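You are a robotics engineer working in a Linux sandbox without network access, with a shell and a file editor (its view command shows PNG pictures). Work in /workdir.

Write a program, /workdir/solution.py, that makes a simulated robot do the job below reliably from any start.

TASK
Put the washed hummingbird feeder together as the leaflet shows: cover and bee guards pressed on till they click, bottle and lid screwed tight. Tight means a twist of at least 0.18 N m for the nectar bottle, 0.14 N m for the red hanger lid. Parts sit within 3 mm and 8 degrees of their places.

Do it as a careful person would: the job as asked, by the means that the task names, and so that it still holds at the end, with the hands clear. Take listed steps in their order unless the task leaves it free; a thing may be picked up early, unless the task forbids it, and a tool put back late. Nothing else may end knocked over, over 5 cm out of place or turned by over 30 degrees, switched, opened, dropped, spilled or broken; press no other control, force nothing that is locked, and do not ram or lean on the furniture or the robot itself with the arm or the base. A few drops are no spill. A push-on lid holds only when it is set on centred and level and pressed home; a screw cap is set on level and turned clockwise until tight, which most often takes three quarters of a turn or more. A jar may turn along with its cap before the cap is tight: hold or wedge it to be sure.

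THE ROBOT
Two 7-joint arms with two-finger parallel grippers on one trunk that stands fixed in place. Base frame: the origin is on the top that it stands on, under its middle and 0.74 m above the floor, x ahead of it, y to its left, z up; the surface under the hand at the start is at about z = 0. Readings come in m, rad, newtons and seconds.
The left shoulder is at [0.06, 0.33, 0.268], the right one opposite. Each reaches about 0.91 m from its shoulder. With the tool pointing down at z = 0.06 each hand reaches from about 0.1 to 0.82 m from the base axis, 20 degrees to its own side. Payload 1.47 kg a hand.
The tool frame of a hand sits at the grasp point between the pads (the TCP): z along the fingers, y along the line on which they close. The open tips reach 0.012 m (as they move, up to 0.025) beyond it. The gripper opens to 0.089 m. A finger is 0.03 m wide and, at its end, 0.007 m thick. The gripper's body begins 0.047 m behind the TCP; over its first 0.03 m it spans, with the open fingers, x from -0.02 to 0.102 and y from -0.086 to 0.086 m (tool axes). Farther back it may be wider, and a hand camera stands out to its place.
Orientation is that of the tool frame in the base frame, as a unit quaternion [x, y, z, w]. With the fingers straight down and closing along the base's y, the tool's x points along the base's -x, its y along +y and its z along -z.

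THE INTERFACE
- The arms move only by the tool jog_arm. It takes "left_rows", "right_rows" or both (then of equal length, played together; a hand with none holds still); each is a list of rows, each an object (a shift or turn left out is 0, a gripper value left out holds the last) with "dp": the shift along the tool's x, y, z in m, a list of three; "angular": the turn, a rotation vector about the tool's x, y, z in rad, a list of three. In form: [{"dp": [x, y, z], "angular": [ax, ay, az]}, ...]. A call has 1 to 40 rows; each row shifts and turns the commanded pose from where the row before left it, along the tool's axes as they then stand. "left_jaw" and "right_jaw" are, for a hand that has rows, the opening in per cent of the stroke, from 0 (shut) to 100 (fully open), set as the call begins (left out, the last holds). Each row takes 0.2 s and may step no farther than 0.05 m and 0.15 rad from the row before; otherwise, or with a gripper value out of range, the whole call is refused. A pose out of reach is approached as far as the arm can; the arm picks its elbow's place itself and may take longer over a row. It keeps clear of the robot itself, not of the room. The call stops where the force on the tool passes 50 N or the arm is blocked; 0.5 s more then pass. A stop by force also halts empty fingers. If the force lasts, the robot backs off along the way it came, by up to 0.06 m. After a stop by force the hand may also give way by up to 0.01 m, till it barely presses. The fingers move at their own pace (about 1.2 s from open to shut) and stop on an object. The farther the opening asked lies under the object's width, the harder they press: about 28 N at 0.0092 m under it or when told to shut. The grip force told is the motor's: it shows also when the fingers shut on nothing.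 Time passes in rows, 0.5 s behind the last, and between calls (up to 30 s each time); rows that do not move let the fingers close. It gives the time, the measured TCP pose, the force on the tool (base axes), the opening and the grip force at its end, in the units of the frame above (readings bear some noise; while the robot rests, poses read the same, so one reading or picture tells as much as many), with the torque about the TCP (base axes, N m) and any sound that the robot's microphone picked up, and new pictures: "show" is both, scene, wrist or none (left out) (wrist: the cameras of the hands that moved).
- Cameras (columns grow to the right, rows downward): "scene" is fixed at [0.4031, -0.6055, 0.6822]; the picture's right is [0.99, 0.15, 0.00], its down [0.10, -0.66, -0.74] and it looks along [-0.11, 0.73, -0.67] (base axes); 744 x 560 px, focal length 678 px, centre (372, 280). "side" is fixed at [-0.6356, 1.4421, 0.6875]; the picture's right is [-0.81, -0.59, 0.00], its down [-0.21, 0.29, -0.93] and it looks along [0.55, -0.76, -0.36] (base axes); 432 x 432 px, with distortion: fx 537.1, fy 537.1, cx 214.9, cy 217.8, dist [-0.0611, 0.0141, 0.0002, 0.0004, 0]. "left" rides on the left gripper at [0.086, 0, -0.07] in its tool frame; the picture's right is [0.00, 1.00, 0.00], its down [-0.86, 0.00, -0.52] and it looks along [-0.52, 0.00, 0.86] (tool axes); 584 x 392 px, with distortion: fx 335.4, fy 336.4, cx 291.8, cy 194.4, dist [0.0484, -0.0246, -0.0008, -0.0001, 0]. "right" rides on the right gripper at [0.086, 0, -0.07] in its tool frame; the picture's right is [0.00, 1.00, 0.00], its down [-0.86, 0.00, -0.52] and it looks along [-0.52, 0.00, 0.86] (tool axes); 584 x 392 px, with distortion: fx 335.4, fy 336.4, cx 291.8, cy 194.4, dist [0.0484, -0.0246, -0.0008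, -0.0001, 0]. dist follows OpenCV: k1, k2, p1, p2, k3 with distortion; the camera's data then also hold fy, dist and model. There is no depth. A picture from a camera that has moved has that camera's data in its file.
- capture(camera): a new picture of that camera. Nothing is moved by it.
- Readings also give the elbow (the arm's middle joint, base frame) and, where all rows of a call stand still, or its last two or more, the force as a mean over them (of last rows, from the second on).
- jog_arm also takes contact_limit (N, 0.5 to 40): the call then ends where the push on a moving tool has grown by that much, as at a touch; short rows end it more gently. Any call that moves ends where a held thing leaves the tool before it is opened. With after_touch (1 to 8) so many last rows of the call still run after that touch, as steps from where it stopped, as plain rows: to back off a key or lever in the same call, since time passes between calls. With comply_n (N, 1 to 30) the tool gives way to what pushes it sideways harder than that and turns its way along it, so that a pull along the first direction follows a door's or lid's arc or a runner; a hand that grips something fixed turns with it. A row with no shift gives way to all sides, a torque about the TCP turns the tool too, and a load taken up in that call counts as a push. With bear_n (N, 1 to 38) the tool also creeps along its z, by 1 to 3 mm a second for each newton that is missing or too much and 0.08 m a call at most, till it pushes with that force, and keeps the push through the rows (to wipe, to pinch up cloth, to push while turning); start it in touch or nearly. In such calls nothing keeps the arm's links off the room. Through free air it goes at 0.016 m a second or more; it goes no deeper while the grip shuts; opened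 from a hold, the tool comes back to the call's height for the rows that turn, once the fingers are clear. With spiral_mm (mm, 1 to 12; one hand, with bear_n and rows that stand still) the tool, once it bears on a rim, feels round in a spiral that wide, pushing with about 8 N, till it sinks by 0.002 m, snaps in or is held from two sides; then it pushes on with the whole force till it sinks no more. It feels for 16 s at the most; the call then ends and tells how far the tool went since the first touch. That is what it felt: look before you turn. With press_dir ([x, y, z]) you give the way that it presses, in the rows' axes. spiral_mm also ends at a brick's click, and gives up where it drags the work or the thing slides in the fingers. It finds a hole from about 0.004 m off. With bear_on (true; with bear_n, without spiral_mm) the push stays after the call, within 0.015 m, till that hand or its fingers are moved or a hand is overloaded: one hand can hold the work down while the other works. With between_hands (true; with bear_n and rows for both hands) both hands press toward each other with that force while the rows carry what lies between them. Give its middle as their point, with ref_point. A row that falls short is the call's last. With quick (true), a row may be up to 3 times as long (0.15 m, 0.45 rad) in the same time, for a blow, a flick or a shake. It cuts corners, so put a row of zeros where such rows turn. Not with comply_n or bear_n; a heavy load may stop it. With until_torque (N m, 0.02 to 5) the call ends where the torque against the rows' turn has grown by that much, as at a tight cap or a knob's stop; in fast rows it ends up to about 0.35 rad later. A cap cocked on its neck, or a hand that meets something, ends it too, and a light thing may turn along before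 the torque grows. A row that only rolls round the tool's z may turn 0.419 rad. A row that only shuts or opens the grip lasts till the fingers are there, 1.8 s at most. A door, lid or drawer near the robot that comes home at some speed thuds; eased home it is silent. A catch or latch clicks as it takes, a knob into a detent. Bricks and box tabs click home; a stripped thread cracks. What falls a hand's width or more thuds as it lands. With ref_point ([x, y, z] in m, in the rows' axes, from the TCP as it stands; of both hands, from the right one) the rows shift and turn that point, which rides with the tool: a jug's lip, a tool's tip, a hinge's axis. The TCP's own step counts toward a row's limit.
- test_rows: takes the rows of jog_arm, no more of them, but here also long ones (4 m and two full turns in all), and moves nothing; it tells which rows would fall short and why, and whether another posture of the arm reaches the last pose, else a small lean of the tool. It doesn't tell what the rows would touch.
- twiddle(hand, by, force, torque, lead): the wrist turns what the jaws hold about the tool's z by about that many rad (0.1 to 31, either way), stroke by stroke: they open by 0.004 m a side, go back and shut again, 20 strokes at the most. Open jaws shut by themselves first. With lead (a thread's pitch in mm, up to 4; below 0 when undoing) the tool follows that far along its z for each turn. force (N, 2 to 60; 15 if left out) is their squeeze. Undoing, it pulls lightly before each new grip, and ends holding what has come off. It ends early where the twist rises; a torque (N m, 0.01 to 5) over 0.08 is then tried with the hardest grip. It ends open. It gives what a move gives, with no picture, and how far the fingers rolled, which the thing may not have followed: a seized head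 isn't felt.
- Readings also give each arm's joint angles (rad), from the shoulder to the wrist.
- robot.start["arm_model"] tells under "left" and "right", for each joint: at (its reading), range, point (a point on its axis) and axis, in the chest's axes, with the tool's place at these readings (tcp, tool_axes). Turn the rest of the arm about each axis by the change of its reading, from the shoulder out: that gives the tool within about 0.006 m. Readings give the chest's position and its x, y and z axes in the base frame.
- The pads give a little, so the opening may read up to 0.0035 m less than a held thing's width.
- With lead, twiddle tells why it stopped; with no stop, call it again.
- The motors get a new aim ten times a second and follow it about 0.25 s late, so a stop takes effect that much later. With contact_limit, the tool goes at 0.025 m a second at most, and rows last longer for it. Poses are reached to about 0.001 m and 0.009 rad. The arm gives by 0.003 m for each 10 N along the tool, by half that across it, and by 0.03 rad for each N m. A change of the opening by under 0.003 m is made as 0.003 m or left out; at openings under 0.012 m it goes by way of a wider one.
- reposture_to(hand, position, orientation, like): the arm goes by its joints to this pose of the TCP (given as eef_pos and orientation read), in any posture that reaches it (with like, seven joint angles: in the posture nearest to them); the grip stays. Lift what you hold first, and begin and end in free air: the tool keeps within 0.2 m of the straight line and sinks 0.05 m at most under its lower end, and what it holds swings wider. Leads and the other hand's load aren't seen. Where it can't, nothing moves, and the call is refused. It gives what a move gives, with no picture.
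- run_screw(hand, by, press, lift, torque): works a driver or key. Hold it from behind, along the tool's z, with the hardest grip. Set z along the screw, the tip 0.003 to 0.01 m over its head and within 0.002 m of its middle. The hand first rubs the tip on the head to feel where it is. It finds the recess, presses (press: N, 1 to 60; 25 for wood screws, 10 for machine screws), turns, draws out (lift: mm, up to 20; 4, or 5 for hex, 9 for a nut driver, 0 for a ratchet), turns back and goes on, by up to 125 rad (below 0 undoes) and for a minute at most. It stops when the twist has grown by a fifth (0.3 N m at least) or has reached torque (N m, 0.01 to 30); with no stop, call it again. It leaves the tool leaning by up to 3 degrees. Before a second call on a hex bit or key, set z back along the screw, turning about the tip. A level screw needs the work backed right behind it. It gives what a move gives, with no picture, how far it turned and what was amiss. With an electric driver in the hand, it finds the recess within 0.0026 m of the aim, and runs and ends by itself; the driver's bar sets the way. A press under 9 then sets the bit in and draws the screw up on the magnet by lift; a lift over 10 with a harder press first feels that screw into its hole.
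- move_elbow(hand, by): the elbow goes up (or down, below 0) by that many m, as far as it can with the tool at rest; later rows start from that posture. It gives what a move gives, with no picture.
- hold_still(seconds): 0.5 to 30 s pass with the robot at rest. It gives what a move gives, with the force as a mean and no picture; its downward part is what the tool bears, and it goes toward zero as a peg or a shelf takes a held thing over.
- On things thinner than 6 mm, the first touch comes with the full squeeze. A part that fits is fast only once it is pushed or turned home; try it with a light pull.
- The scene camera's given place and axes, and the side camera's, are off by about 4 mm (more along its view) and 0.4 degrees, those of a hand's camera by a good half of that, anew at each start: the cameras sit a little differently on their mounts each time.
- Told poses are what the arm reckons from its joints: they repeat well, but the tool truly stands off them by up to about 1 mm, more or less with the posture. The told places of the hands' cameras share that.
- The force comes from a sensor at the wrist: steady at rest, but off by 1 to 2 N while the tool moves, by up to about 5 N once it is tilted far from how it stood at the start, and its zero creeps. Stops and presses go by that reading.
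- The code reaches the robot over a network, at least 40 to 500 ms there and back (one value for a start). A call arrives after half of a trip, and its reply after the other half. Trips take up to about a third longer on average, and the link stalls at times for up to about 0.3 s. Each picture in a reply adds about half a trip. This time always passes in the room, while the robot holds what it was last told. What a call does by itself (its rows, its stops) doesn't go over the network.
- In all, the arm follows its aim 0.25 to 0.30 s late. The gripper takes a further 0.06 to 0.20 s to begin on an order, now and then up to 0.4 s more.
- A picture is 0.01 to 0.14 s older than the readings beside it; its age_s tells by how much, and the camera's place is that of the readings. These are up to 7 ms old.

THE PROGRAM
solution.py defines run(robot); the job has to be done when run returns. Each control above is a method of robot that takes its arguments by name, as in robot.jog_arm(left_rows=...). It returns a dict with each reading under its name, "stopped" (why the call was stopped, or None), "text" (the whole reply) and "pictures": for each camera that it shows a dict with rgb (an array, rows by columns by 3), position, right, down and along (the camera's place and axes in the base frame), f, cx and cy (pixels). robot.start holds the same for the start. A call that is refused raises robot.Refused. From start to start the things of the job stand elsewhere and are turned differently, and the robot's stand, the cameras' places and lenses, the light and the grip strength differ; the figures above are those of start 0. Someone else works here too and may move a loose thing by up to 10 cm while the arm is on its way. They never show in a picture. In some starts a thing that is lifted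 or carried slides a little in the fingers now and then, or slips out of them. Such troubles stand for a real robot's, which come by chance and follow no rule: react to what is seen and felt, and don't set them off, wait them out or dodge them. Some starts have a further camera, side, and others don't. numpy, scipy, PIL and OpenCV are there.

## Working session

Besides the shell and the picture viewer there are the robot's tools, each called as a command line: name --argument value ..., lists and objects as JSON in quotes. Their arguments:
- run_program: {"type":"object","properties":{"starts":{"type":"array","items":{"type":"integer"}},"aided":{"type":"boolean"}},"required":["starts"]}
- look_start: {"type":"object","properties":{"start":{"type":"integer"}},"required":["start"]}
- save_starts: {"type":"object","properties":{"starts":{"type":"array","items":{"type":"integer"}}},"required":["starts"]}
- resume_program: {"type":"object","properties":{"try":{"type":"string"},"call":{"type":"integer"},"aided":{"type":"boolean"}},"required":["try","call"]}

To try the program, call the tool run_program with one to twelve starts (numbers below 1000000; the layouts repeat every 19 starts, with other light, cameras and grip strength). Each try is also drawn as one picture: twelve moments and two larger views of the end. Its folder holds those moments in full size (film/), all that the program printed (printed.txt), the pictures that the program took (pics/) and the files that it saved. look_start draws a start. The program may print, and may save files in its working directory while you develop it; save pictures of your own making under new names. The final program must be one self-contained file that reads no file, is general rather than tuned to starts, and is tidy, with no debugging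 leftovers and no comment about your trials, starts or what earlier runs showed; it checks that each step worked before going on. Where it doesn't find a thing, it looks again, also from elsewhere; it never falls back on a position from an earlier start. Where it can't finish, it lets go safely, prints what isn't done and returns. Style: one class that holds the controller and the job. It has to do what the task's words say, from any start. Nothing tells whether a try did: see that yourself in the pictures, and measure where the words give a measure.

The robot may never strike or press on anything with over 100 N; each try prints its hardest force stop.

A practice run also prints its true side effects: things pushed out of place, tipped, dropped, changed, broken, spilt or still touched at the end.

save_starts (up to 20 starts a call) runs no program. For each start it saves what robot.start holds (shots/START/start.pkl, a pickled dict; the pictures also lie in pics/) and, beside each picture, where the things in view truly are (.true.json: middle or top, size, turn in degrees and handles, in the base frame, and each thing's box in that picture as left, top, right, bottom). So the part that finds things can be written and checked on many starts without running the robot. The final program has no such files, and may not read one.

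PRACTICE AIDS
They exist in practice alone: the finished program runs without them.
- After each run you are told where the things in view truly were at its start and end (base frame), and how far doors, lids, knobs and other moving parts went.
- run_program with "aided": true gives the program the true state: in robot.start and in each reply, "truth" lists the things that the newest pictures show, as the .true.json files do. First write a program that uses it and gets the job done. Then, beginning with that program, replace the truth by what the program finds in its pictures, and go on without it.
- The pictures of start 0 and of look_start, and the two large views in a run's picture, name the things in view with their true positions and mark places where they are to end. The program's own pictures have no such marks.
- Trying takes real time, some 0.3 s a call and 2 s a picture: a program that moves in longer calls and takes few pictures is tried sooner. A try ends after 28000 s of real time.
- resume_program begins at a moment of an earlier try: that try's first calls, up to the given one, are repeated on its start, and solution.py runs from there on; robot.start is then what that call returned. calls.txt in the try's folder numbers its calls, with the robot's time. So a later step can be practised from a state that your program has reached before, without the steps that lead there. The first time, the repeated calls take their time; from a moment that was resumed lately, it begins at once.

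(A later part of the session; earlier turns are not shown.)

```bash
cd /workdir && cat src/60_steps* src/90_run.py dev.py xr.py lg.sh ev.sh
```

```text
    # ----------------------------------------------------------- the assembly

    def spokes(self, view, pose):
        """The perch's pose, turned so that x runs along a spoke."""
        angles = np.arange(-45, 45, 1.0) * DEGREE
        spokes = rings((66, 4), (70, 4), (74, 4), points=4)
        pixels = self.project(view, np.array([placed(pose, spokes @ turn(angle * UP).T) for angle in angles]))
        shown = self.shows(view, pixels)
        green = self.sample(view.rgb @ np.float32(GREEN), pixels)
        score = ((green - np.median(green[shown])) * shown).sum(axis=1)
        return pose[0], pose[1] @ turn(angles[np.argmax(np.convolve(score, [1, 2, 2, 2, 1], "same"))] * UP)

    def measure_feeder(self, view):
        """Measure the feeder in a near picture; tell whether it shows."""
        anchor = self.anchor()
        self.notice(view)
        if anchor.kind == "cover":
            bare = SimpleNamespace(**{**vars(view), "hidden": view.hidden.copy()})
            for part in self.fitted("flower") + self.fitted("guard") + self.fitted("lid"):
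                self.hide(bare, placed(part.pose, bulk_points(part.kind)))
            found = self.fit(bare, "cover", anchor.pose, 0.005)
        else:
            found = self.fit(view, "rim", self.feeder(), 0.005)
            found.pose = raised(found.pose, anchor.pose[0][2])
        if found.quality < 0.35 or found.seen < 0.12:
            return False
        self.relocate(anchor, found.pose)
        anchor.blur = self.blur(view, found.pose)
        if anchor.kind == "cover":
            tops = PORTS + [0.007 * UP * self.taken("guard", port) for port in range(4)]
            marks = self.port_marks(view, anchor.pose, tops)
            if marks and apart(marks.pose[0], anchor.pose[0]) < 0.001 + 0.001 * (len(marks.marks) > 2):
                self.relocate(anchor, marks.pose)
        return True

    def find_feeder(self):
        """Look for the feeder, which is not where it was."""
        anchor = self.anchor()
        anchor.trust = 0.0
        if not self.search(lambda: anchor.trust > 0.3, anchor.pose[0]):
            raise Setback("the feeder is not to be seen")

    def seat(self, port=None):
        """The middle of the feeder, or of one of its ports, on the table's level."""
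        return placed(self.feeder(), [0, 0, 0] if port is None else PORTS[port] * [1, 1, 0])

    def taken(self, kind, port):
        return any(apart(part.pose[0], self.seat(port)) < 0.01 for part in self.fitted(kind))

    def settings(self, part, port):
        """Tool poses that hold a part upright over its seat, on the table's level, with room for the fingers."""
        own = azimuth(self.feeder()[1][:, 0])
        across = azimuth(inverse(part.in_hand)[1][:, 1]) - np.pi / 2
        if port is not None:
            yaws = own + port * np.pi / 2 - across + np.array([0, np.pi])
        elif part.kind in ("cover", "seal"):
            yaws = own + (np.pi / 4 - across) * (part.kind == "seal") + np.arange(4) * np.pi / 2
        else:
            yaws = np.arange(0, 360, 15) * DEGREE
        return [chained((self.seat(port), turn(yaw * UP)), inverse(part.in_hand)) for yaw in yaws]

    def bring(self, part, port):
        """Carry a held part to its seat on the feeder and line it up just above."""
        hand, seat, shown = self.holder(part), SEATS[part.kind], False
        feeder = [other for other in self.parts if other.fitted]
        for _ in range(6):
            options = [(0, hand, [raised(tool, height) for height in (seat.over, seat.entry, seat.stop)])
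                       for tool in self.settings(part, port)]
            plan = self.choose(self.plans(options, seat.open, feeder))
            if plan is None:
                raise Setback(f"the {hand} hand cannot bring the {part.kind} to its place")
            if shown and self.is_near(hand, plan.poses[0], 0.008, 0.15):
                return self.align(hand, raised(plan.poses[1], 0.004))
            self.travel(plan)
            view = self.look(hand, plan.poses[0])
            self.check_hold(view, part)
            shown = self.measure_feeder(view)
            if not shown:
                self.find_feeder()
        raise Setback(f"the {part.kind} does not get lined up with its place")

    def height(self, part):
        return self.carried(part)[0][2]

    def sink(self, part):
        """Lower a held part into its seat; if it catches above that, let it feel its way in."""
        hand, seat = self.holder(part), SEATS[part.kind]
        for feeling in (None, None, dict(bear_n=5), dict(bear_n=8, spiral_mm=3)):
            if feeling:
                self.jog(hand, still=8, press_dir=(-UP @ self.tool(hand)[1]).tolist(), **feeling)
            if self.height(part) > seat.stop + seat.play:
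                self.lower(hand, self.height(part) - seat.stop + 0.003, 2.5)
            if self.height(part) <= seat.stop + seat.play:
                return
        raise Setback(f"the {part.kind} does not go into its place")

    def press(self, part):
        """Press a part down, harder and harder and then with a new grip, till it clicks."""
        hand, grip = self.holder(part), GRIPS[part.kind]
        height = self.tool(hand)[0][2]
        for _ in range(2):
            for force in PRESSES[part.kind]:
                self.jog(hand, still=8, bear_n=force)
                if "snap" in self.sounds or "click" in self.sounds:
                    return
            self.jog(hand, gap=SEATS[part.kind].open)
            self.lift(hand, height - self.tool(hand)[0][2], still=2)
            self.jog(hand, gap=grip.shut)
        self.doubts.append(f"a {part.kind} was pressed on, but no click was heard")

    def attach(self, part, port):
        """Note that a part has become one of the feeder."""
        pose = self.feeder()[1] if part.kind != "cover" else turn(azimuth(part.pose[1][:, 0]) * UP)
        part.pose, part.fitted = (self.seat(port) + SEATS[part.kind].home * UP, pose), True

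    def site_basin(self):
        """See that the basin stands where the feeder can be built, and move it if not."""
        def cost(spot):
            return (apart(spot, basin.pose[0]) - 10 * min(self.from_parts(spot[None])[0], 0.115)
                    + sum(max(abs(apart(spot, self.shoulder(hand)) - 0.47), 0.12) for hand in HANDS))

        basin = self.find("basin")
        if self.from_parts(basin.pose[0][None], [basin])[0] < 0.096 or not self.builders(basin.pose[0], 0.03):
            if not self.pick(basin, HANDS, True) and not self.pick(basin, HANDS, False):
                raise Setback("the basin is out of reach")
            spots = sorted(self.free_spots(basin, 0.095), key=cost)
            self.put_down(basin, (spot for spot in spots if self.builders(spot, 0.04)), lambda pose: True)
        basin.fitted = True

    def is_seated(self, view, part):
        """Whether a picture shows a part in its place on the feeder."""
        if part.kind == "perch":
            found = self.fit(view, "perch", part.pose, 0.005, [0.005] * 3 + [0.1, 0.1, 0])
            return found.quality > 0.4 and found.pose[1][2, 2] > np.cos(4 * DEGREE)
        return True

    def fit_part(self, kind):
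        """Fetch a part, set it in its place, and press it home if it is one that clicks."""
        part = self.fetch(kind)
        hand = self.holder(part)
        port = next(port for port in range(4) if not self.taken(kind, port)) if COUNT[kind] == 4 else None
        self.bring(part, port)
        self.sounds = ""
        self.sink(part)
        if kind in PRESSES:
            self.press(part)
        elif kind in SCREWS:
            self.lower(hand, 0.003, 5)
        self.release(hand, SEATS[kind].open, 0.09 if kind == "perch" else 0.07)
        self.attach(part, port)
        view = self.open_look(hand)
        self.measure_feeder(view)
        if not self.is_seated(view, part):
            part.fitted = False
            self.forget(part)
            raise Setback(f"the {kind} does not sit in its place")
        if kind == "perch":
            self.relocate(part, self.spokes(view, part.pose))

    def over_feeder(self, heights):
        """A plan that brings an open hand upright over the feeder's middle, turned back as far as it can screw."""
        spot, feeder = self.seat(), [part for part in self.parts if part.fitted]
        options = []
        for hand in HANDS:
            yaws = azimuth(spot - self.shoulder(hand)) + np.arange(2.2, -2.3, -0.2)
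            room = min(self.room(self.hand_balls((spot + heights[-1] * UP, heading(yaw)), 0.08), feeder) for yaw in yaws)
            if room > 0.01:
                options.append((apart(self.tool(hand)[0], spot), hand,
                                [(spot + height * UP, heading(yaws[0])) for height in heights]))
        plan = self.choose(self.plans(options, 0.08, feeder))
        if plan is None:
            raise Setback("no hand has room to turn over the feeder")
        return plan

    def roll(self, hand, angle, step, **options):
        """Turn a tool about its own axis, clockwise as it looks; tell why it stopped, or None."""
        number = int(abs(angle) / step) + 1
        self.aims.pop(hand, None)
        return self.call("jog_arm", **{hand + "_rows": [dict(angular=[0, 0, angle / number])] * number}, **options)["stopped"]

    def turn_back(self, hand, angle):
        """Open the fingers and turn them back round what they held."""
        position = self.tool(hand)[0]
        self.jog(hand, gap=0.075)
        self.roll(hand, -angle, 0.4)
        self.jog(hand, (position, heading(azimuth(self.tool(hand)[1][:, 0]))), still=1)

    def take_hold(self, hand, part):
        self.jog(hand, gap=0)
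        if abs(self.gap(hand) - GRIPS[part.kind].width) > 0.004:
            part.fitted = False
            self.forget(part)
            raise Setback(f"the {part.kind} is not in its place")

    def screw_in(self, hand, part):
        """Turn a part, stroke by stroke, till it meets its seat; tell how far the last stroke went."""
        start = self.tool(hand)[0][2]
        for _ in range(8):
            self.take_hold(hand, part)
            before = self.joints(hand)[6]
            stopped = self.roll(hand, 4.4, 0.148, bear_n=8, until_torque=0.07)
            stroke = abs(self.joints(hand)[6] - before)
            if stopped and start - self.tool(hand)[0][2] > 0.004:
                return stroke
            self.turn_back(hand, stroke)
        raise Setback(f"the {part.kind} does not screw in")

    def screw(self, part):
        """Screw a part in, then tighten it while pressing the feeder to the table so that that stays."""
        screw = SCREWS[part.kind]
        plan = self.over_feeder((0.23, screw.height, 0.105) if part.kind == "bottle" else (0.24, screw.height))
        hand = plan.hand
        self.travel(plan)
        if not self.measure_feeder(self.open_look(hand, plan.poses[0])):
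            self.find_feeder()
            raise Setback("the feeder was not where it had been")
        self.align(hand, (self.seat() + (screw.height + 0.035) * UP, plan.poses[0][1]))
        self.lower(hand, self.tool(hand)[0][2] - screw.height, 5)
        self.turn_back(hand, max(self.screw_in(hand, part) - 2, 0))
        if part.kind == "bottle":
            self.lower(hand, self.tool(hand)[0][2] - 0.1, 3)
        self.take_hold(hand, part)
        for twist in screw.twists:
            self.jog(hand, still=8, bear_n=screw.push, bear_on=True)
            stopped = self.roll(hand, 0.5, 0.02, bear_n=screw.push, until_torque=twist)
            self.jog(hand, still=5)
        self.release(hand, 0.08, 0.24 - self.tool(hand)[0][2])
        self.measure_feeder(self.open_look(hand))
        part.tight = True

    # ------------------------------------------------------------------ the job

    def recover(self):
        """After a setback: rise clear of the work, and put down what a hand still holds."""
        for hand in HANDS:
            part = self.held[hand]
            if not part and self.gap(hand) < 0.07:
                self.jog(hand, gap=self.gap(hand) + 0.012)
            if self.passage(hand, self.joints(hand)) < 0.03:
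                self.lift(hand, 0.06, step=0.015)
            if part:
                self.set_aside(part)

    def steps_left(self):
        """The steps that are still to do, in the leaflet's order, as (name, action)."""
        steps = [("finding the parts", self.survey)] if self.leaflet is None else []
        for kind, number in COUNT.items():
            fitted = self.fitted(kind)
            action = self.site_basin if kind == "basin" else partial(self.fit_part, kind)
            steps += [(f"placing {kind} {index + 1} of {number}", action) for index in range(len(fitted), number)]
            if kind in SCREWS and not any(part.tight for part in fitted):
                steps.append((f"screwing the {kind} tight", partial(self.screw, *fitted)))
        return steps

    def run(self):
        setbacks, troubled = Counter(), False
        while (steps := self.steps_left()) and setbacks[steps[0][0]] < 5:
            name, action = steps[0]
            try:
                if troubled:
                    self.recover()
                action()
                troubled = False
            except (Setback, self.robot.Refused) as trouble:
                self.report(f"Setback in {name}: {trouble}")
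                setbacks[name] += 1
                troubled = True
        for doubt in self.doubts:
            self.report(f"Not sure: {doubt}")
        self.report("Not done: " + ", ".join(name for name, _ in steps) if steps else "The feeder is put together.")

    def report(self, text):
        print(text)
def run(robot):
    FeederJob(robot).run()


# ===================================================================== DEV ONLY
import os, pickle, time, sys, traceback
np.set_printoptions(suppress=True, precision=4, linewidth=200)
_LOG = open('log.txt', 'w') if os.path.basename(os.getcwd()) != 'workdir' and os.path.exists('.link') else sys.stdout
def log(*a):
    _LOG.write(' '.join(map(str, a)) + '\n'); _LOG.flush()
NAMES = dict(basin='nectar basin', perch='green perch ring', cover='red basin cover', flower='white feeder flower', guard='yellow bee guard', seal='black seal ring', bottle='nectar bottle', lid='red hanger lid')
def mm(v): return np.round(np.asarray(v) * 1e3, 1)
def dg(v): return np.round(np.degrees(v), 1)
def pp(pose): return f"{mm(pose[0])} r{dg(Rotation.from_matrix(pose[1]).as_rotvec())}"
class Dev(FeederJob):
    n = 0; nv = 0; truth = None
    def call(self, control, **a):
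        try:
            r = super().call(control, **a)
        except self.robot.Refused as e:
            log('REFUSED', control, str(e)[:300], np.round(a.get('like', 0), 2), np.round(a.get('position', 0), 3)); raise
        if control != 'test_rows': self.n += 1
        if r.get('truth'): self.truth = r['truth']
        hs = [a['hand']] if 'hand' in a else [h for h in HANDS if h + '_rows' in a]
        extra = [l[:260] for l in r['text'].split('\n') if not l.startswith(('left_', 'right_', 'chest', 'time:')) and 'joints allow' not in l]
        opt = {k: (round(v, 2) if isinstance(v, float) else v) for k, v in a.items() if k not in ('hand', 'left_rows', 'right_rows', 'position', 'orientation', 'like', 'show')}
        s = f"{self.n} t{self.readings['time']:.0f} {control[:4]} {opt or ''}"
        for h in hs if 'time' in r else []:
            p, R = self.tool(h)
            s += f" {h[0]} {mm(p)} yaw{dg(azimuth(-R[:,1])-np.pi/2):.0f} z{dg(R[:2,2])} F{r[h+'_contact_force']} T{r[h+'_wrist_torque']} gap{r[h+'_finger_gap']*1e3:.1f}/{r[h+'_grip_force']}"
            if control == 'reposture_to': s += f" q{np.round(self.joints(h),2)}"
        log(s, extra or '')
        return r
    def view(self, picture, hand=None):
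        v = super().view(picture, hand); self.nv += 1; v.name = f'v{self.nv:03d}'
        if _LOG is not sys.stdout:
            d = dict(vars(v)); d['rgb'] = None; d['truth'] = self.truth; d['call'] = self.n
            pickle.dump(d, open(v.name + '.pkl', 'wb')); cv2.imwrite(v.name + '.png', np.asarray(picture['rgb'])[..., ::-1])
            log('   view', v.name)
        return v
    def true(self, kind, near=None):
        T = [t for t in self.truth if t['name'] == NAMES[kind]]
        if near is not None: T.sort(key=lambda t: apart(t['centre'], near))
        return T
    def true_pose(self, t):
        c = np.array(t['centre'], float)
        if 'bottle' in t['name'] and t['tilt'] > 45:
            ax = -level(t['yaw'] * DEGREE); return c - .056 * ax, turn(np.cross(UP, ax) * np.pi / 2)
        return np.array([c[0], c[1], max(0, t['foot_top_z'][0])]), turn(t['yaw'] * DEGREE * UP)
    def tell(self, *kinds):
        self.call('capture', camera='scene')
        for k in kinds:
            for t in self.true(k): log('   TRUE', k, mm(t['centre']), 'yaw', t['yaw'], 'tilt', t['tilt'], mm(t['foot_top_z']), {a: b for a, b in t.items() if a not in ('name', 'centre', 'yaw', 'tilt', 'foot_top_z', 'size', 'box')} or '')
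def load_view(path):
    d = pickle.load(open(path + '.pkl', 'rb')); d['rgb'] = cv2.imread(path + '.png')[..., ::-1].astype(np.float32)
    return SimpleNamespace(**d)
class Run(Dev):
    def report(self, text): log('##', text); print(text)
    def cmp(self, tag, kind, pose):
        if not self.truth: return log('  ', tag, kind, pp(pose))
        c = placed(pose, [0, 0, .056 if kind == 'bottle' else 0]); T = self.true(kind, c)
        if not T: return log('  ', tag, kind, pp(pose), 'no truth')
        t = T[0]; e = np.array(t['centre']) - c
        if kind != 'bottle': e[2] = t['foot_top_z'][0] - c[2]
        log('  ', tag, kind, pp(pose), 'true-own', mm(e), 'yaw', t['yaw'], 'tilt', t['tilt'])
    def measure(self, view, part):
        r = super().measure(view, part); self.cmp('measure', part.kind, part.pose); return r
    def measure_feeder(self, view):
        r = super().measure_feeder(view); a = self.anchor(); self.cmp(f'feeder{"" if r else " NONE"}', a.kind, a.pose); return r
    def check_hold(self, view, part):
        r = super().check_hold(view, part); self.cmp('hold', part.kind, self.carried(part)); return r
    def sighted_hold(self, view, part):
        f = super().sighted_hold(view, part); log('   inhand', part.kind, 'd', mm(f.pose[0] - part.in_hand[0]), dg(turn_between(part.in_hand[1], f.pose[1])), f'q{f.quality:.2f} seen{f.seen:.2f}')
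        if _LOG is not sys.stdout: pickle.dump((part.kind, part.in_hand), open(view.name + '.hold', 'wb'))
        return f
    def attach(self, part, port=None):
        super().attach(part, port); self.cmp('attach', part.kind, part.pose)
    def forget(self, part):
        log('   FORGET', part.kind, pp(part.pose)); super().forget(part)
    def survey(self):
        super().survey(); log('leaflet', pp(self.leaflet), self.wall)
        for p in self.parts: self.cmp(f'survey trust{p.trust:.2f} blur{p.blur*1e3:.0f}', p.kind, p.pose)
    def call(self, control, **a):
        r = super().call(control, **a)
        for h in HANDS:
            if (a.get('hand') == h or h + '_rows' in a) and self.leaflet is not None:
                b = self.robot_balls(h); w = (self.from_leaflet(b[:, :3]) - b[:, 3]).min(); o = self.between(b, self.robot_balls(HANDS[h == 'left']))
                if min(w, o) < 0.008: log('   CLOSE', h, 'leaf/wall', mm(w), 'other', mm(o), np.round(self.joints(h), 2))
        return r
def run(robot):
    j = Run(robot); j.truth = robot.start.get('truth'); t0 = time.process_time()
    try: j.run()
    except Exception: log(traceback.format_exc()); raise
    finally: log('cpu', time.process_time() - t0)
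#!/bin/sh
# lg.sh run [from-pattern]: compact log
cat /workdir/runs/$1*/log.txt | sed -e "s/jog_ //; s/'//g; s/: the force on the tool changed.*/ touch]/; s/left_jaw/jaw/; s/right_jaw/jaw/; s/  */ /g" | grep -v "capt {camera" | awk '/^ view/{printf " %s",$2;next}{printf "\n%s",$0}' | cut -c1-${W:-230}
#!/bin/sh
# ev.sh run pattern [before] [after] [max] : log around the first matches
W=${W:-200} /workdir/lg.sh $1 | sed -e 's/ F\[[^]]*\] T\[[^]]*\]//' | grep -m${5:-1} -B${3:-8} -A${4:-4} -E "$2"
```

```bash
cd /workdir && ls runs | tail -12 && ls runs/021_start2 | head -20 && for s in 2 6; do echo == $s; grep "##" runs/021_start$s/log.txt; done; ./ev.sh 021_start2 "feeder NONE" 12 14
```

```text
020_start3
020_start4
020_start7
020_start8
021_start0
021_start10
021_start12
021_start15
021_start2
021_start5
021_start6
021_start9
calls.txt
film
film.png
log.txt
pics
printed.txt
solution.py
v001.pkl
v001.png
v002.pkl
v002.png
v003.pkl
v003.png
v004.pkl
v004.png
v005.pkl
v005.png
v006.pkl
v006.png
v007.pkl
== 2
## Setback in placing bottle 1 of 1: the bottle does not get lined up with its place
## Setback in placing bottle 1 of 1: the bottle does not get lined up with its place
## Setback in placing bottle 1 of 1: the bottle does not get lined up with its place
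## Setback in placing bottle 1 of 1: the bottle does not get lined up with its place
## Setback in placing bottle 1 of 1: the bottle does not get lined up with its place
## Not done: placing bottle 1 of 1, screwing the bottle tight, placing lid 1 of 1, screwing the lid tight
== 6
## Setback in placing bottle 1 of 1: the bottle does not get lined up with its place
## Setback in placing bottle 1 of 1: the bottle does not get lined up with its place
## Setback in placing bottle 1 of 1: the bottle does not get lined up with its place
## Setback in placing bottle 1 of 1: the bottle does not get lined up with its place
## Setback in placing bottle 1 of 1: the bottle does not get lined up with its place
## Not done: placing bottle 1 of 1, screwing the bottle tight, placing lid 1 of 1, screwing the lid tight
260 t599 {contact_limit: 6} l [ 315.1 -158.9 34.4] yaw-270 z[-0.2 35.2] gap79.6/0.1 
261 t601 {jaw: 0.0} l [ 315. -159. 34.6] yaw-270 z[-0.1 35.2] gap55.2/27.0 
262 t603 l [ 315. -159. 34.6] yaw-270 z[-0.1 35.2] gap55.2/27.1  v087
263 t606 l [ 315.6 -159.2 114.1] yaw-270 z[-0.2 35.3] gap55.2/27.5  v088
 inhand bottle d [ 0.3 -0.3 -1.1] [ 0.2 0.7 -0.2] q0.93 seen0.47
 hold bottle [315.5 -75. 107.8] r[ 88. -23.4 23.6] true-own [ 0.3 -0. -0.6] yaw -179.0 tilt 90
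264 t608 repo l [455. 94.3 169.5] yaw80 z[-34.4 -4.2] gap55.2/27.8 q[ 0.4 0.49 -0.02 1.58 0.3 1.66 1.76] 
265 t610 repo l [429.8 313.4 206.5] yaw90 z[ 0.1 -45.2] gap55.2/27.8 q[-0.27 -0.06 -0.16 2.33 0.81 1.41 0.78] 
266 t612 repo l [429.9 313.5 156.3] yaw90 z[ 0.1 -45.2] gap55.2/27.2 q[-0.26 0.04 -0.16 2.37 0.84 1.33 0.68] 
267 t613 l [429.9 313.3 156. ] yaw90 z[ 0. -45.2] gap55.2/27.7  v089
 inhand bottle d [ 0. -0.3 -0.7] [ 0.2 0.5 -0.3] q0.77 seen0.47
 hold bottle [430.2 306.9 71.8] r[ 0.1 -0.1 30.1] true-own [-0.2 0.2 0.2] yaw 99.0 tilt 0
 feeder NONE cover [430.4 306.6 22. ] r[0. 0. 9.1] true-own [-0.4 0.4 0. ] yaw 54.0 tilt 0
268 t617 repo r [ 482.7 -486.5 333.2] yaw-62 z[ 9.3 -3.6] gap80.0/0.1 q[-0.35 -0.24 -0.01 2.04 -0. 1.17 0.74] 
269 t619 repo r [ 595.7 -139.7 351.9] yaw-0 z[18.5 6.3] gap80.0/0.0 q[ 0.22 0.03 0.13 1.76 -0.01 1. 0.38] 
270 t621 repo r [403.9 252.7 356.1] yaw59 z[14.6 24.5] gap80.0/0.1 q[ 1.01 0.3 0.03 1.49 -0.02 0.83 0.01] 
271 t624 {jaw: 100.0} r [404.2 254. 355.8] yaw59 z[14.5 24.6] gap88.8/0.0 
272 t625 r [404.2 253.8 355.9] yaw59 z[14.6 24.5] gap88.8/0.0  v090 v091
274 t628 repo l [429.7 312.6 205.8] yaw90 z[ 0. -45.2] gap55.2/27.0 q[-0.26 -0.05 -0.16 2.33 0.81 1.41 0.78] 
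275 t631 repo l [226. 615. 299.8] yaw79 z[ 0.2 -0. ] gap55.2/27.4 q[-1.02 -0.51 -0.02 2.31 -0.01 1.34 0.35] 
276 t632 repo r [467.7 362.3 235.3] yaw59 z[14.5 24.4] gap88.8/0.0 q[ 1.02 0.91 0.04 0.86 -0.04 0.85 0.02] 
277 t634 r [467.7 362. 236.3] yaw59 z[14.6 24.5] gap88.8/0.0  v092
278 t637 repo r [ 691.2 -101.6 280.1] yaw20 z[18.7 6.5] gap88.8/0.0 q[ 0.33 0.41 0.02 1.47 -0.02 0.91 0.01] 
279 t639 repo r [ 522.4 -500. 271.9] yaw-20 z[ 9.4 -4. ] gap88.8/0.1 q[-0.23 -0.08 -0.11 2.05 -0.02 0.99 0.02] 
280 t641 repo r [ 210.1 -590. 199.7] yaw-61 z[ 0.1 -0.2] gap88.8/0.0 q[-1.03 -0.57 -0.02 2.64 -0.01 1.06 0.02] 
281 t642 repo r [ 224.9 -615.8 299.8] yaw-61 z[ 0. -0.] gap88.8/0.1 q[-1.05 -0.51 0. 2.31 0. 1.34 0.01] 
282 t645 repo l [431.6 313.2 205.7] yaw75 z[-11.8 -43.8] gap55.2/27.1 q[-0.48 0.09 0.1 2.15 0.68 1.56 0.68] 
```

```bash
cd /workdir && W=260 ./lg.sh 021_start0 | tail -75
```

```text
299 t626 r [355.6 241.2 239.4] yaw37 z[0.7 0.5] F[-0.3, 0.7, -0.3] T[-0.09, -0.01, -0.04] gap80.3/0.1 
300 t627 {jaw: 100.0} r [355.6 241.3 239.5] yaw37 z[0.7 0.5] F[-0.1, 0.6, 0.0] T[-0.08, 0.01, -0.04] gap88.4/0.1 
301 t629 r [355.7 241.3 239.6] yaw37 z[0.7 0.5] F[-0.2, 0.5, 0.0] T[-0.06, 0.0, -0.04] gap88.4/0.1  v086
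 feeder cover [355.2 241. 22. ] r[0. 0. 9.2] true-own [-0.2 0. -0. ] yaw 54.0 tilt 0
302 t631 repo r [497.5 7.8 92.9] yaw30 z[ 0. -0.1] F[0.2, 0.1, 0.2] T[-0.02, 0.06, -0.04] gap88.4/0.1 q[ 0.68 0.43 -0.02 1.87 0.01 0.84 0.13] 
303 t632 r [497.6 8.8 93. ] yaw30 z[ 0.1 -0.1] F[0.2, 0.5, 0.2] T[-0.08, 0.08, -0.03] gap88.4/0.1  v087
 measure lid [499.1 9.5 0. ] r[0. 0. 0.] true-own [-1.1 -0.5 0. ] yaw -105.0 tilt 0
304 t634 {jaw: 89.99} r [499. 9.3 93.1] yaw30 z[ 0.1 -0.1] F[0.0, 0.4, 0.6] T[-0.06, 0.04, -0.03] gap80.3/0.1 
305 t636 r [499.2 9.3 72.3] yaw30 z[ 0.1 -0.1] F[0.2, 0.4, 0.3] T[-0.05, 0.05, -0.03] gap80.3/0.0  v088
306 t637 r [499.3 9.3 68.5] yaw30 z[0.1 0. ] F[0.2, 0.6, 0.8] T[-0.08, 0.05, -0.03] gap80.3/0.0 
307 t640 {contact_limit: 6} r [498.9 9.7 23.9] yaw30 z[ 0.1 -0.1] F[-0.3, 0.6, 0.7] T[-0.08, -0.02, -0.03] gap80.3/0.1 
308 t642 {jaw: 0.0} r [498.9 9.7 24. ] yaw30 z[ 0.1 -0.1] F[-0.3, 0.8, 0.9] T[-0.12, -0.01, -0.02] gap58.8/27.4 
309 t643 r [498.9 9.7 24. ] yaw30 z[ 0.1 -0.1] F[-0.4, 0.6, 0.8] T[-0.1, -0.02, -0.04] gap58.8/27.4  v089
310 t646 r [498.8 9.4 93.8] yaw30 z[ 0.1 -0.1] F[0.0, 0.6, -0.1] T[-0.07, 0.03, -0.05] gap58.8/27.1  v090
 inhand lid d [-0.1 -0. -0. ] [-0. 0. -0.] q0.85 seen0.76
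 hold lid [499. 9.4 69.8] r[-0. -0.1 0. ] true-own [-1. -0.4 0.2] yaw -105.0 tilt 0
311 t647 repo r [498. 9.3 142.8] yaw30 z[ 0. -0.1] F[0.3, 0.1, -0.1] T[-0.01, 0.09, -0.04] gap58.8/27.2 q[ 0.67 0.36 -0.01 1.82 0. 0.96 0.13] 
312 t648 repo r [355.1 241.2 211.1] yaw30 z[ 0.1 -0.1] F[0.2, 0.3, 0.0] T[-0.04, 0.05, -0.04] gap58.8/27.6 q[ 1.08 0.64 0.03 1.2 -0.02 1.31 0.58] 
313 t650 r [355.1 240.5 211.1] yaw30 z[0.1 0. ] F[-0.1, 0.6, 0.0] T[-0.08, 0.03, -0.04] gap58.8/27.6  v091
 inhand lid d [-0.3 -0.1 -0. ] [ 0. 0. -0.] q0.85 seen0.76
 hold lid [355.3 240.6 187.1] r[ 0.1 -0.1 -0.1] true-own [-1.3 -0.6 -0.1] yaw -105.0 tilt 0
 feeder cover [355.1 241. 22. ] r[0. 0. 9.2] true-own [-0.1 -0. -0. ] yaw 54.0 tilt 0
314 t652 r [355.1 240.9 184.1] yaw30 z[0.1 0. ] F[-0.3, 0.5, 0.4] T[-0.08, 0.0, -0.04] gap58.8/27.5 
315 t654 {contact_limit: 2.5} r [355.1 240.6 171.6] yaw30 z[ 0. -0.1] F[0.1, 0.7, 0.9] T[-0.14, 0.05, -0.04] gap58.8/27.4 ["stopped in row 8 (right hand) touch]
316 t655 {contact_limit: 5} r [355.2 240.7 171.6] yaw30 z[ 0. -0.1] F[-0.7, -0.8, 5.0] T[-0.23, 0.08, -0.03] gap58.8/27.7 
317 t657 {jaw: 89.99} r [355.1 240.6 171.6] yaw30 z[ 0. -0.1] F[0.1, 0.8, 0.6] T[-0.12, 0.04, -0.04] gap80.0/0.1 
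318 t658 r [355.3 240.8 238.6] yaw30 z[ 0. -0.1] F[0.0, 0.6, 0.0] T[-0.1, 0.03, -0.03] gap80.0/0.0 
 attach lid [355.1 241. 141. ] r[0. 0. 9.2] true-own [-1.1 -1. 6. ] yaw -105.0 tilt 0
319 t659 {jaw: 100.0} r [355.3 240.9 238.6] yaw30 z[ 0.1 -0.1] F[0.0, 0.2, 0.2] T[-0.03, 0.02, -0.03] gap88.8/0.1 
320 t660 r [355.3 240.9 238.6] yaw30 z[ 0.1 -0.1] F[-0.2, 0.4, 0.1] T[-0.07, 0.0, -0.03] gap88.8/0.0  v092
 feeder cover [354.9 240.3 22. ] r[0. 0. 9.2] true-own [-0.9 -0.3 -0. ] yaw 54.0 tilt 0
321 t665 repo r [354.6 240.8 239.4] yaw-171 z[0. 0.] F[-0.3, 0.8, 0.2] T[-0.11, -0.01, -0.04] gap88.8/0.2 q[ 1.02 0.63 0.11 1.13 -0.07 1.39 -2.16] 
322 t666 r [354.6 240.9 239.5] yaw-171 z[0. 0.] F[-0.1, 0.6, 0.3] T[-0.1, 0.03, -0.04] gap88.8/0.0  v093
 feeder cover [353.8 240.4 22. ] r[0. 0. 9.2] true-own [ 0.2 -0.4 -0. ] yaw 54.0 tilt 0
323 t669 r [353.6 239.8 209.3] yaw-171 z[0. 0.] F[0.1, 0.5, 0.1] T[-0.07, 0.06, -0.03] gap88.8/0.0 
324 t673 {contact_limit: 5} r [353.5 240.1 171.9] yaw-171 z[0. 0.] F[0.3, 0.9, 0.5] T[-0.13, 0.07, -0.03] gap88.8/0.0 
325 t675 {jaw: 0.0} r [353.3 240.1 171.9] yaw-171 z[0. 0.] F[-0.1, 0.8, 0.6] T[-0.13, 0.01, -0.04] gap58.8/27.5 
326 t684 {bear_n: 8, until_torque: 0.07} r [354.9 240.5 170.3] yaw-63 z[0.2 0. ] F[-1.6, -3.7, 9.2] T[-0.18, 0.16, -0.01] gap58.8/27.8 
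327 t685 {jaw: 84.36} r [354.9 240.2 170.2] yaw-63 z[0.2 0. ] F[-0.4, 0.4, 0.3] T[-0.05, -0.02, -0.03] gap74.7/0.0 
328 t688 r [353.8 240.2 165.5] yaw-184 z[0.1 0.1] F[0.3, 0.1, 0.4] T[-0.01, 0.06, -0.03] gap75.1/0.0 
329 t689 r [354.8 240.6 169.6] yaw-185 z[0. 0.] F[-0.1, 0.7, 0.4] T[-0.09, 0.02, -0.04] gap74.7/0.1 
330 t691 {jaw: 0.0} r [354.9 240.8 169.9] yaw-185 z[0. 0.1] F[-0.1, 0.7, 0.1] T[-0.1, 0.02, -0.04] gap58.4/27.7 
331 t701 {bear_n: 8, until_torque: 0.07} r [355.4 242.2 168.4] yaw-76 z[-0. 0.2] F[-0.3, 0.3, 7.2] T[0.01, -0.02, -0.01] gap58.4/26.6 
332 t703 {jaw: 84.36} r [355.4 242.1 168.3] yaw-76 z[0.1 0.1] F[0.1, 0.3, 0.2] T[-0.04, 0.04, -0.03] gap75.7/0.1 
333 t706 r [354.7 240.8 161.5] yaw-198 z[-0.1 -0.3] F[0.2, 0.4, 0.5] T[-0.05, 0.07, -0.03] gap75.7/0.0 
334 t706 r [355.4 242.3 168.7] yaw-198 z[-0.1 0.2] F[-0.3, 0.3, 0.0] T[-0.04, -0.02, -0.03] gap75.7/0.2 
335 t708 {jaw: 0.0} r [355.5 242.3 168.9] yaw-198 z[-0.1 0.1] F[0.1, 0.5, 0.4] T[-0.07, 0.03, -0.03] gap58.8/27.0 
336 t716 {bear_n: 8, until_torque: 0.07} r [355.9 243.8 167.3] yaw-90 z[0.2 0.6] F[-0.4, 1.5, 7.1] T[-0.03, -0.14, 0.0] gap58.8/27.2 
337 t717 {jaw: 84.36} r [355.8 243.8 167.2] yaw-90 z[0.3 0.6] F[-0.5, 0.7, 0.5] T[-0.11, -0.04, -0.03] gap74.7/0.1 
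338 t720 r [355.2 242.2 161.1] yaw-213 z[0.2 0.2] F[0.1, 0.0, 0.6] T[0.01, 0.03, -0.03] gap74.7/0.2 
339 t721 r [356. 243.8 167. ] yaw-213 z[-0.5 0.3] F[-0.2, 0.1, 0.2] T[0.0, -0.01, -0.05] gap74.7/0.1 
340 t723 {jaw: 0.0} r [356. 243.9 167.2] yaw-213 z[-0.5 0.3] F[-0.1, 0.3, 0.7] T[-0.05, 0.0, -0.04] gap58.8/26.5 
341 t734 {bear_n: 8, until_torque: 0.07} r [356.4 244.4 165.4] yaw-105 z[0.2 0.6] F[-0.6, 0.0, 7.6] T[-0.13, -0.11, -0.02] gap58.4/26.9 
342 t736 {jaw: 84.36} r [356.3 244.3 165.4] yaw-105 z[0.2 0.6] F[0.0, 0.6, 0.3] T[-0.07, 0.04, -0.04] gap74.7/0.0 
343 t738 r [355.7 243.1 158.6] yaw-227 z[-0.2 -0.2] F[0.0, 0.2, 0.1] T[-0.03, 0.02, -0.04] gap74.7/0.0 
344 t739 r [356.8 245.1 165.9] yaw-227 z[0.1 0.2] F[-0.1, 0.4, 0.3] T[-0.07, 0.03, -0.04] gap74.7/0.0 
345 t741 {jaw: 0.0} r [356.5 245.1 165.8] yaw-227 z[0. 0.1] F[0.3, 0.5, 0.6] T[-0.07, 0.08, -0.05] gap58.4/27.3 
346 t744 {bear_n: 8, until_torque: 0.07} r [356.8 245.9 165.6] yaw78 z[0.2 0.6] F[-0.9, -0.1, 0.7] T[-0.1, 0.0, -0.1] gap58.4/26.8 [stopped in row 7 (right hand): the torque grew by the amount asked; the commanded pose is now the measured one]
347 t746 {jaw: 84.36} r [357.1 246.1 165.6] yaw78 z[0.2 0.6] F[0.0, 0.4, 0.1] T[-0.06, 0.04, -0.05] gap74.7/0.1 
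348 t746 r [357.1 246.1 165.6] yaw78 z[0.2 0.6] F[0.0, 0.3, -0.1] T[-0.03, 0.04, -0.05] gap74.7/0.1 
349 t747 r [357.1 246.3 165.4] yaw78 z[-0.2 0. ] F[-0.1, 0.9, 0.5] T[-0.13, 0.02, -0.04] gap74.7/0.0 
350 t749 {jaw: 0.0} r [357.2 246.3 165.7] yaw78 z[-0.2 0. ] F[-0.1, 0.8, 0.7] T[-0.13, 0.0, -0.04] gap58.4/27.0 
351 t751 {bear_n: 16, bear_on: True} r [357.7 247.4 165.3] yaw78 z[-0. 0.7] F[-2.2, -3.5, 16.6] T[-0.18, 0.1, -0.02] gap58.4/27.3 
352 t757 {bear_n: 16, until_torque: 0.2} r [357.7 248.6 165.1] yaw64 z[0.3 0.8] F[-0.4, -0.3, 0.8] T[-0.05, 0.04, -0.02] gap58.4/26.6 [stopped in row 14 (right hand): the torque grew by the amount asked; the commanded pose is now the measured one]
353 t759 r [357.7 248.7 165.1] yaw64 z[0.3 0.8] F[-0.3, -0.3, 0.9] T[-0.03, 0.03, -0.02] gap58.4/27.2 
354 t761 {bear_n: 16, bear_on: True} r [358.5 250.7 165. ] yaw64 z[0.7 1.4] F[-2.0, -2.7, 15.0] T[-0.14, 0.05, -0.03] gap58.4/26.8 
355 t765 {bear_n: 16, until_torque: 0.26} r [358.7 251.9 164.8] yaw53 z[0.9 1.6] F[-0.3, 0.0, 0.9] T[-0.12, 0.02, -0.07] gap58.4/26.8 [stopped in row 13 (right hand): the torque grew by the amount asked; the commanded pose is now the measured one]
356 t767 r [358.7 252. 164.8] yaw53 z[0.9 1.6] F[-0.2, -0.4, 0.7] T[-0.09, -0.01, -0.06] gap58.4/27.0 
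357 t768 {jaw: 89.99} r [358.7 252. 164.7] yaw53 z[0.9 1.6] F[0.1, 0.5, 0.3] T[-0.07, 0.03, -0.03] gap79.6/0.0 
358 t770 r [358.3 252.9 239.3] yaw53 z[0.9 1.5] F[-0.1, 0.3, 0.5] T[-0.05, 0.02, -0.04] gap79.6/0.1 
359 t771 {jaw: 100.0} r [358.4 252.9 239.3] yaw53 z[0.9 1.5] F[-0.1, 0.4, 0.4] T[-0.07, 0.01, -0.04] gap88.4/0.0 
360 t772 r [358.4 252.9 239.3] yaw53 z[0.9 1.5] F[0.0, 0.3, 0.5] T[-0.05, 0.03, -0.04] gap88.4/0.1  v094
 feeder cover [359. 252.1 22. ] r[0. 0. 4.1] true-own [-1. -0.1 -0. ] yaw 49.0 tilt 0
## The feeder is put together.
cpu 63.189486624
```

```bash
cd /workdir && cat mont.py && python3 mont.py m1 2 1 runs/021_start2/v089.png runs/021_start2/v088.png runs/021_start2/v092.png runs/021_start2/v087.png; grep -n "feeder NONE" -B4 runs/021_start6/log.txt | head -30; grep -n "hold bottle" -A1 -B2 runs/021_start0/log.txt
```

```text
import sys,cv2,numpy as np
# mont.py out cols scale files...
out,cols,sc=sys.argv[1],int(sys.argv[2]),float(sys.argv[3]); ims=[]
for f in sys.argv[4:]:
    im=cv2.imread(f)
    if im.shape[:2]==(392,584): im=im[::-1,::-1].copy()
    im=cv2.resize(im,None,fx=sc,fy=sc,interpolation=cv2.INTER_CUBIC if sc>1 else cv2.INTER_AREA)
    cv2.putText(im,f.split('/')[-1][:-4],(3,14),0,.5,(255,0,255),1); ims.append(im)
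H=max(i.shape[0] for i in ims);W=max(i.shape[1] for i in ims)
ims=[np.pad(i,((0,H-i.shape[0]),(0,W-i.shape[1]),(0,0))) for i in ims]
while len(ims)%cols: ims.append(ims[0]*0)
cv2.imwrite('/workdir/pics/'+out+'.png',np.vstack([np.hstack(ims[i:i+cols]) for i in range(0,len(ims),cols)]))
538-310 t615 jog_  r [465.5 -42.5 156.5] yaw0 z[-40.3  -0.4] F[0.5, -1.0, -1.0] T[0.12, 0.08, -0.08] gap55.1/27.4 
539-   view v102
540-   inhand bottle d [ 0.4 -0.4  0.3] [ 0.6  1.1 -0.5] q0.50 seen0.43
541-   hold bottle [459.8 -42.7  72. ] r[ 0.  -0.1  0.1] true-own [-0.7 -0.2 -0. ] yaw 9.0 tilt 0
542:   feeder NONE cover [459.6 -42.9  22. ] r[  0.    0.  -39.7] true-own [-0.6 -0.1 -0. ] yaw 95.0 tilt 0
--
553-320 t635 jog_  r [461.3 -49.  156.9] yaw-75 z[-10.7  38.8] F[-0.8, 0.0, 0.3] T[-0.1, -0.09, -0.05] gap54.8/27.1 
554-   view v104
555-   inhand bottle d [2.2 0.3 5.6] [-0.3 -1.5  0.4] q0.62 seen0.49
556-   hold bottle [459.6 -43.6  72.4] r[ -0.1  -0.1 -75. ] true-own [ 0.5  1.4 -6.4] yaw -64.0 tilt 4
557:   feeder NONE cover [459.6 -42.9  22. ] r[  0.    0.  -39.7] true-own [-0.6 -0.1 -0. ] yaw 95.0 tilt 0
--
568-330 t657 jog_  r [459.6 -48.2 156.8] yaw-90 z[-0.4 40.4] F[-0.8, 0.1, 0.7] T[-0.16, -0.06, -0.07] gap54.8/27.1 
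569-   view v106
570-   inhand bottle d [-0.2  0.5  8.8] [-1.5 -3.6  0.7] q0.34 seen0.49
571-   hold bottle [459.2 -42.3  72.4] r[ -0.    0.1 -90. ] true-own [  0.7   5.3 -13.4] yaw -79.0 tilt 12
572:   feeder NONE cover [459.6 -42.9  22. ] r[  0.    0.  -39.7] true-own [-0.6 -0.1 -0. ] yaw 95.0 tilt 0
--
583-340 t678 jog_  r [459.4 -49.  156.4] yaw-90 z[-0.3 40.3] F[-0.7, 0.1, 0.6] T[-0.14, -0.04, -0.05] gap54.8/26.8 
584-   view v108
585-   inhand bottle d [-0.1  0.   8.6] [-1.  -3.5  0.3] q0.33 seen0.50
586-   hold bottle [459.2 -43.2  71.9] r[ -0.   -0.1 -90. ] true-own [  0.9   5.1 -12.9] yaw -79.0 tilt 12
587:   feeder NONE cover [459.6 -42.9  22. ] r[  0.    0.  -39.7] true-own [-0.6 -0.1 -0. ] yaw 95.0 tilt 0
--
598-350 t697 jog_  r [459.5 -49.1 157.2] yaw-90 z[-0.3 40.4] F[-0.8, 0.2, 0.6] T[-0.15, -0.05, -0.07] gap54.8/26.4 
599-   view v110
600-   inhand bottle d [-0.9 -0.8  6.6] [-0.3 -2.6  0.1] q0.26 seen0.51
601-   hold bottle [459.  -43.1  72.8] r[ -0.1   0.1 -90.2] true-own [  0.8   7.2 -14.8] yaw -79.0 tilt 15
602:   feeder NONE cover [459.6 -42.9  22. ] r[  0.    0.  -39.7] true-own [-0.6 -0.1 -0. ] yaw 95.0 tilt 0
--
439-   view v082
440-   inhand bottle d [ 0.6 -0.  -2. ] [-0.  1. -0.] q0.23 seen0.43
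441:   hold bottle [419.9  -3.  107.7] r[-34.3 -83.5  12.1] true-own [-7.7  1.8  0.3] yaw -102.0 tilt 90
442-248 t502 repo  r [338.   18.4 164.1] yaw-14 z[ 39.1 -10.2] F[0.1, 0.2, -0.3] T[-0.01, 0.12, -0.05] gap56.0/27.1 q[ 1.24 -0.   -0.03  2.38 -1.01  0.97  2.15] 
--
447-   view v083
448-   inhand bottle d [-5.2  0.6 -5.5] [-0.5 -0.3  0.4] q0.72 seen0.40
449:   hold bottle [346.5 225.7  72. ] r[ 0.2 -0.  14.8] true-own [ 0.4 -0.5  8. ] yaw -15.0 tilt 0
450-   feeder cover [349.2 224.9  22. ] r[ 0.   0.  15.6] true-own [-2.2  0.1 -0. ] yaw 61.0 tilt 0
```

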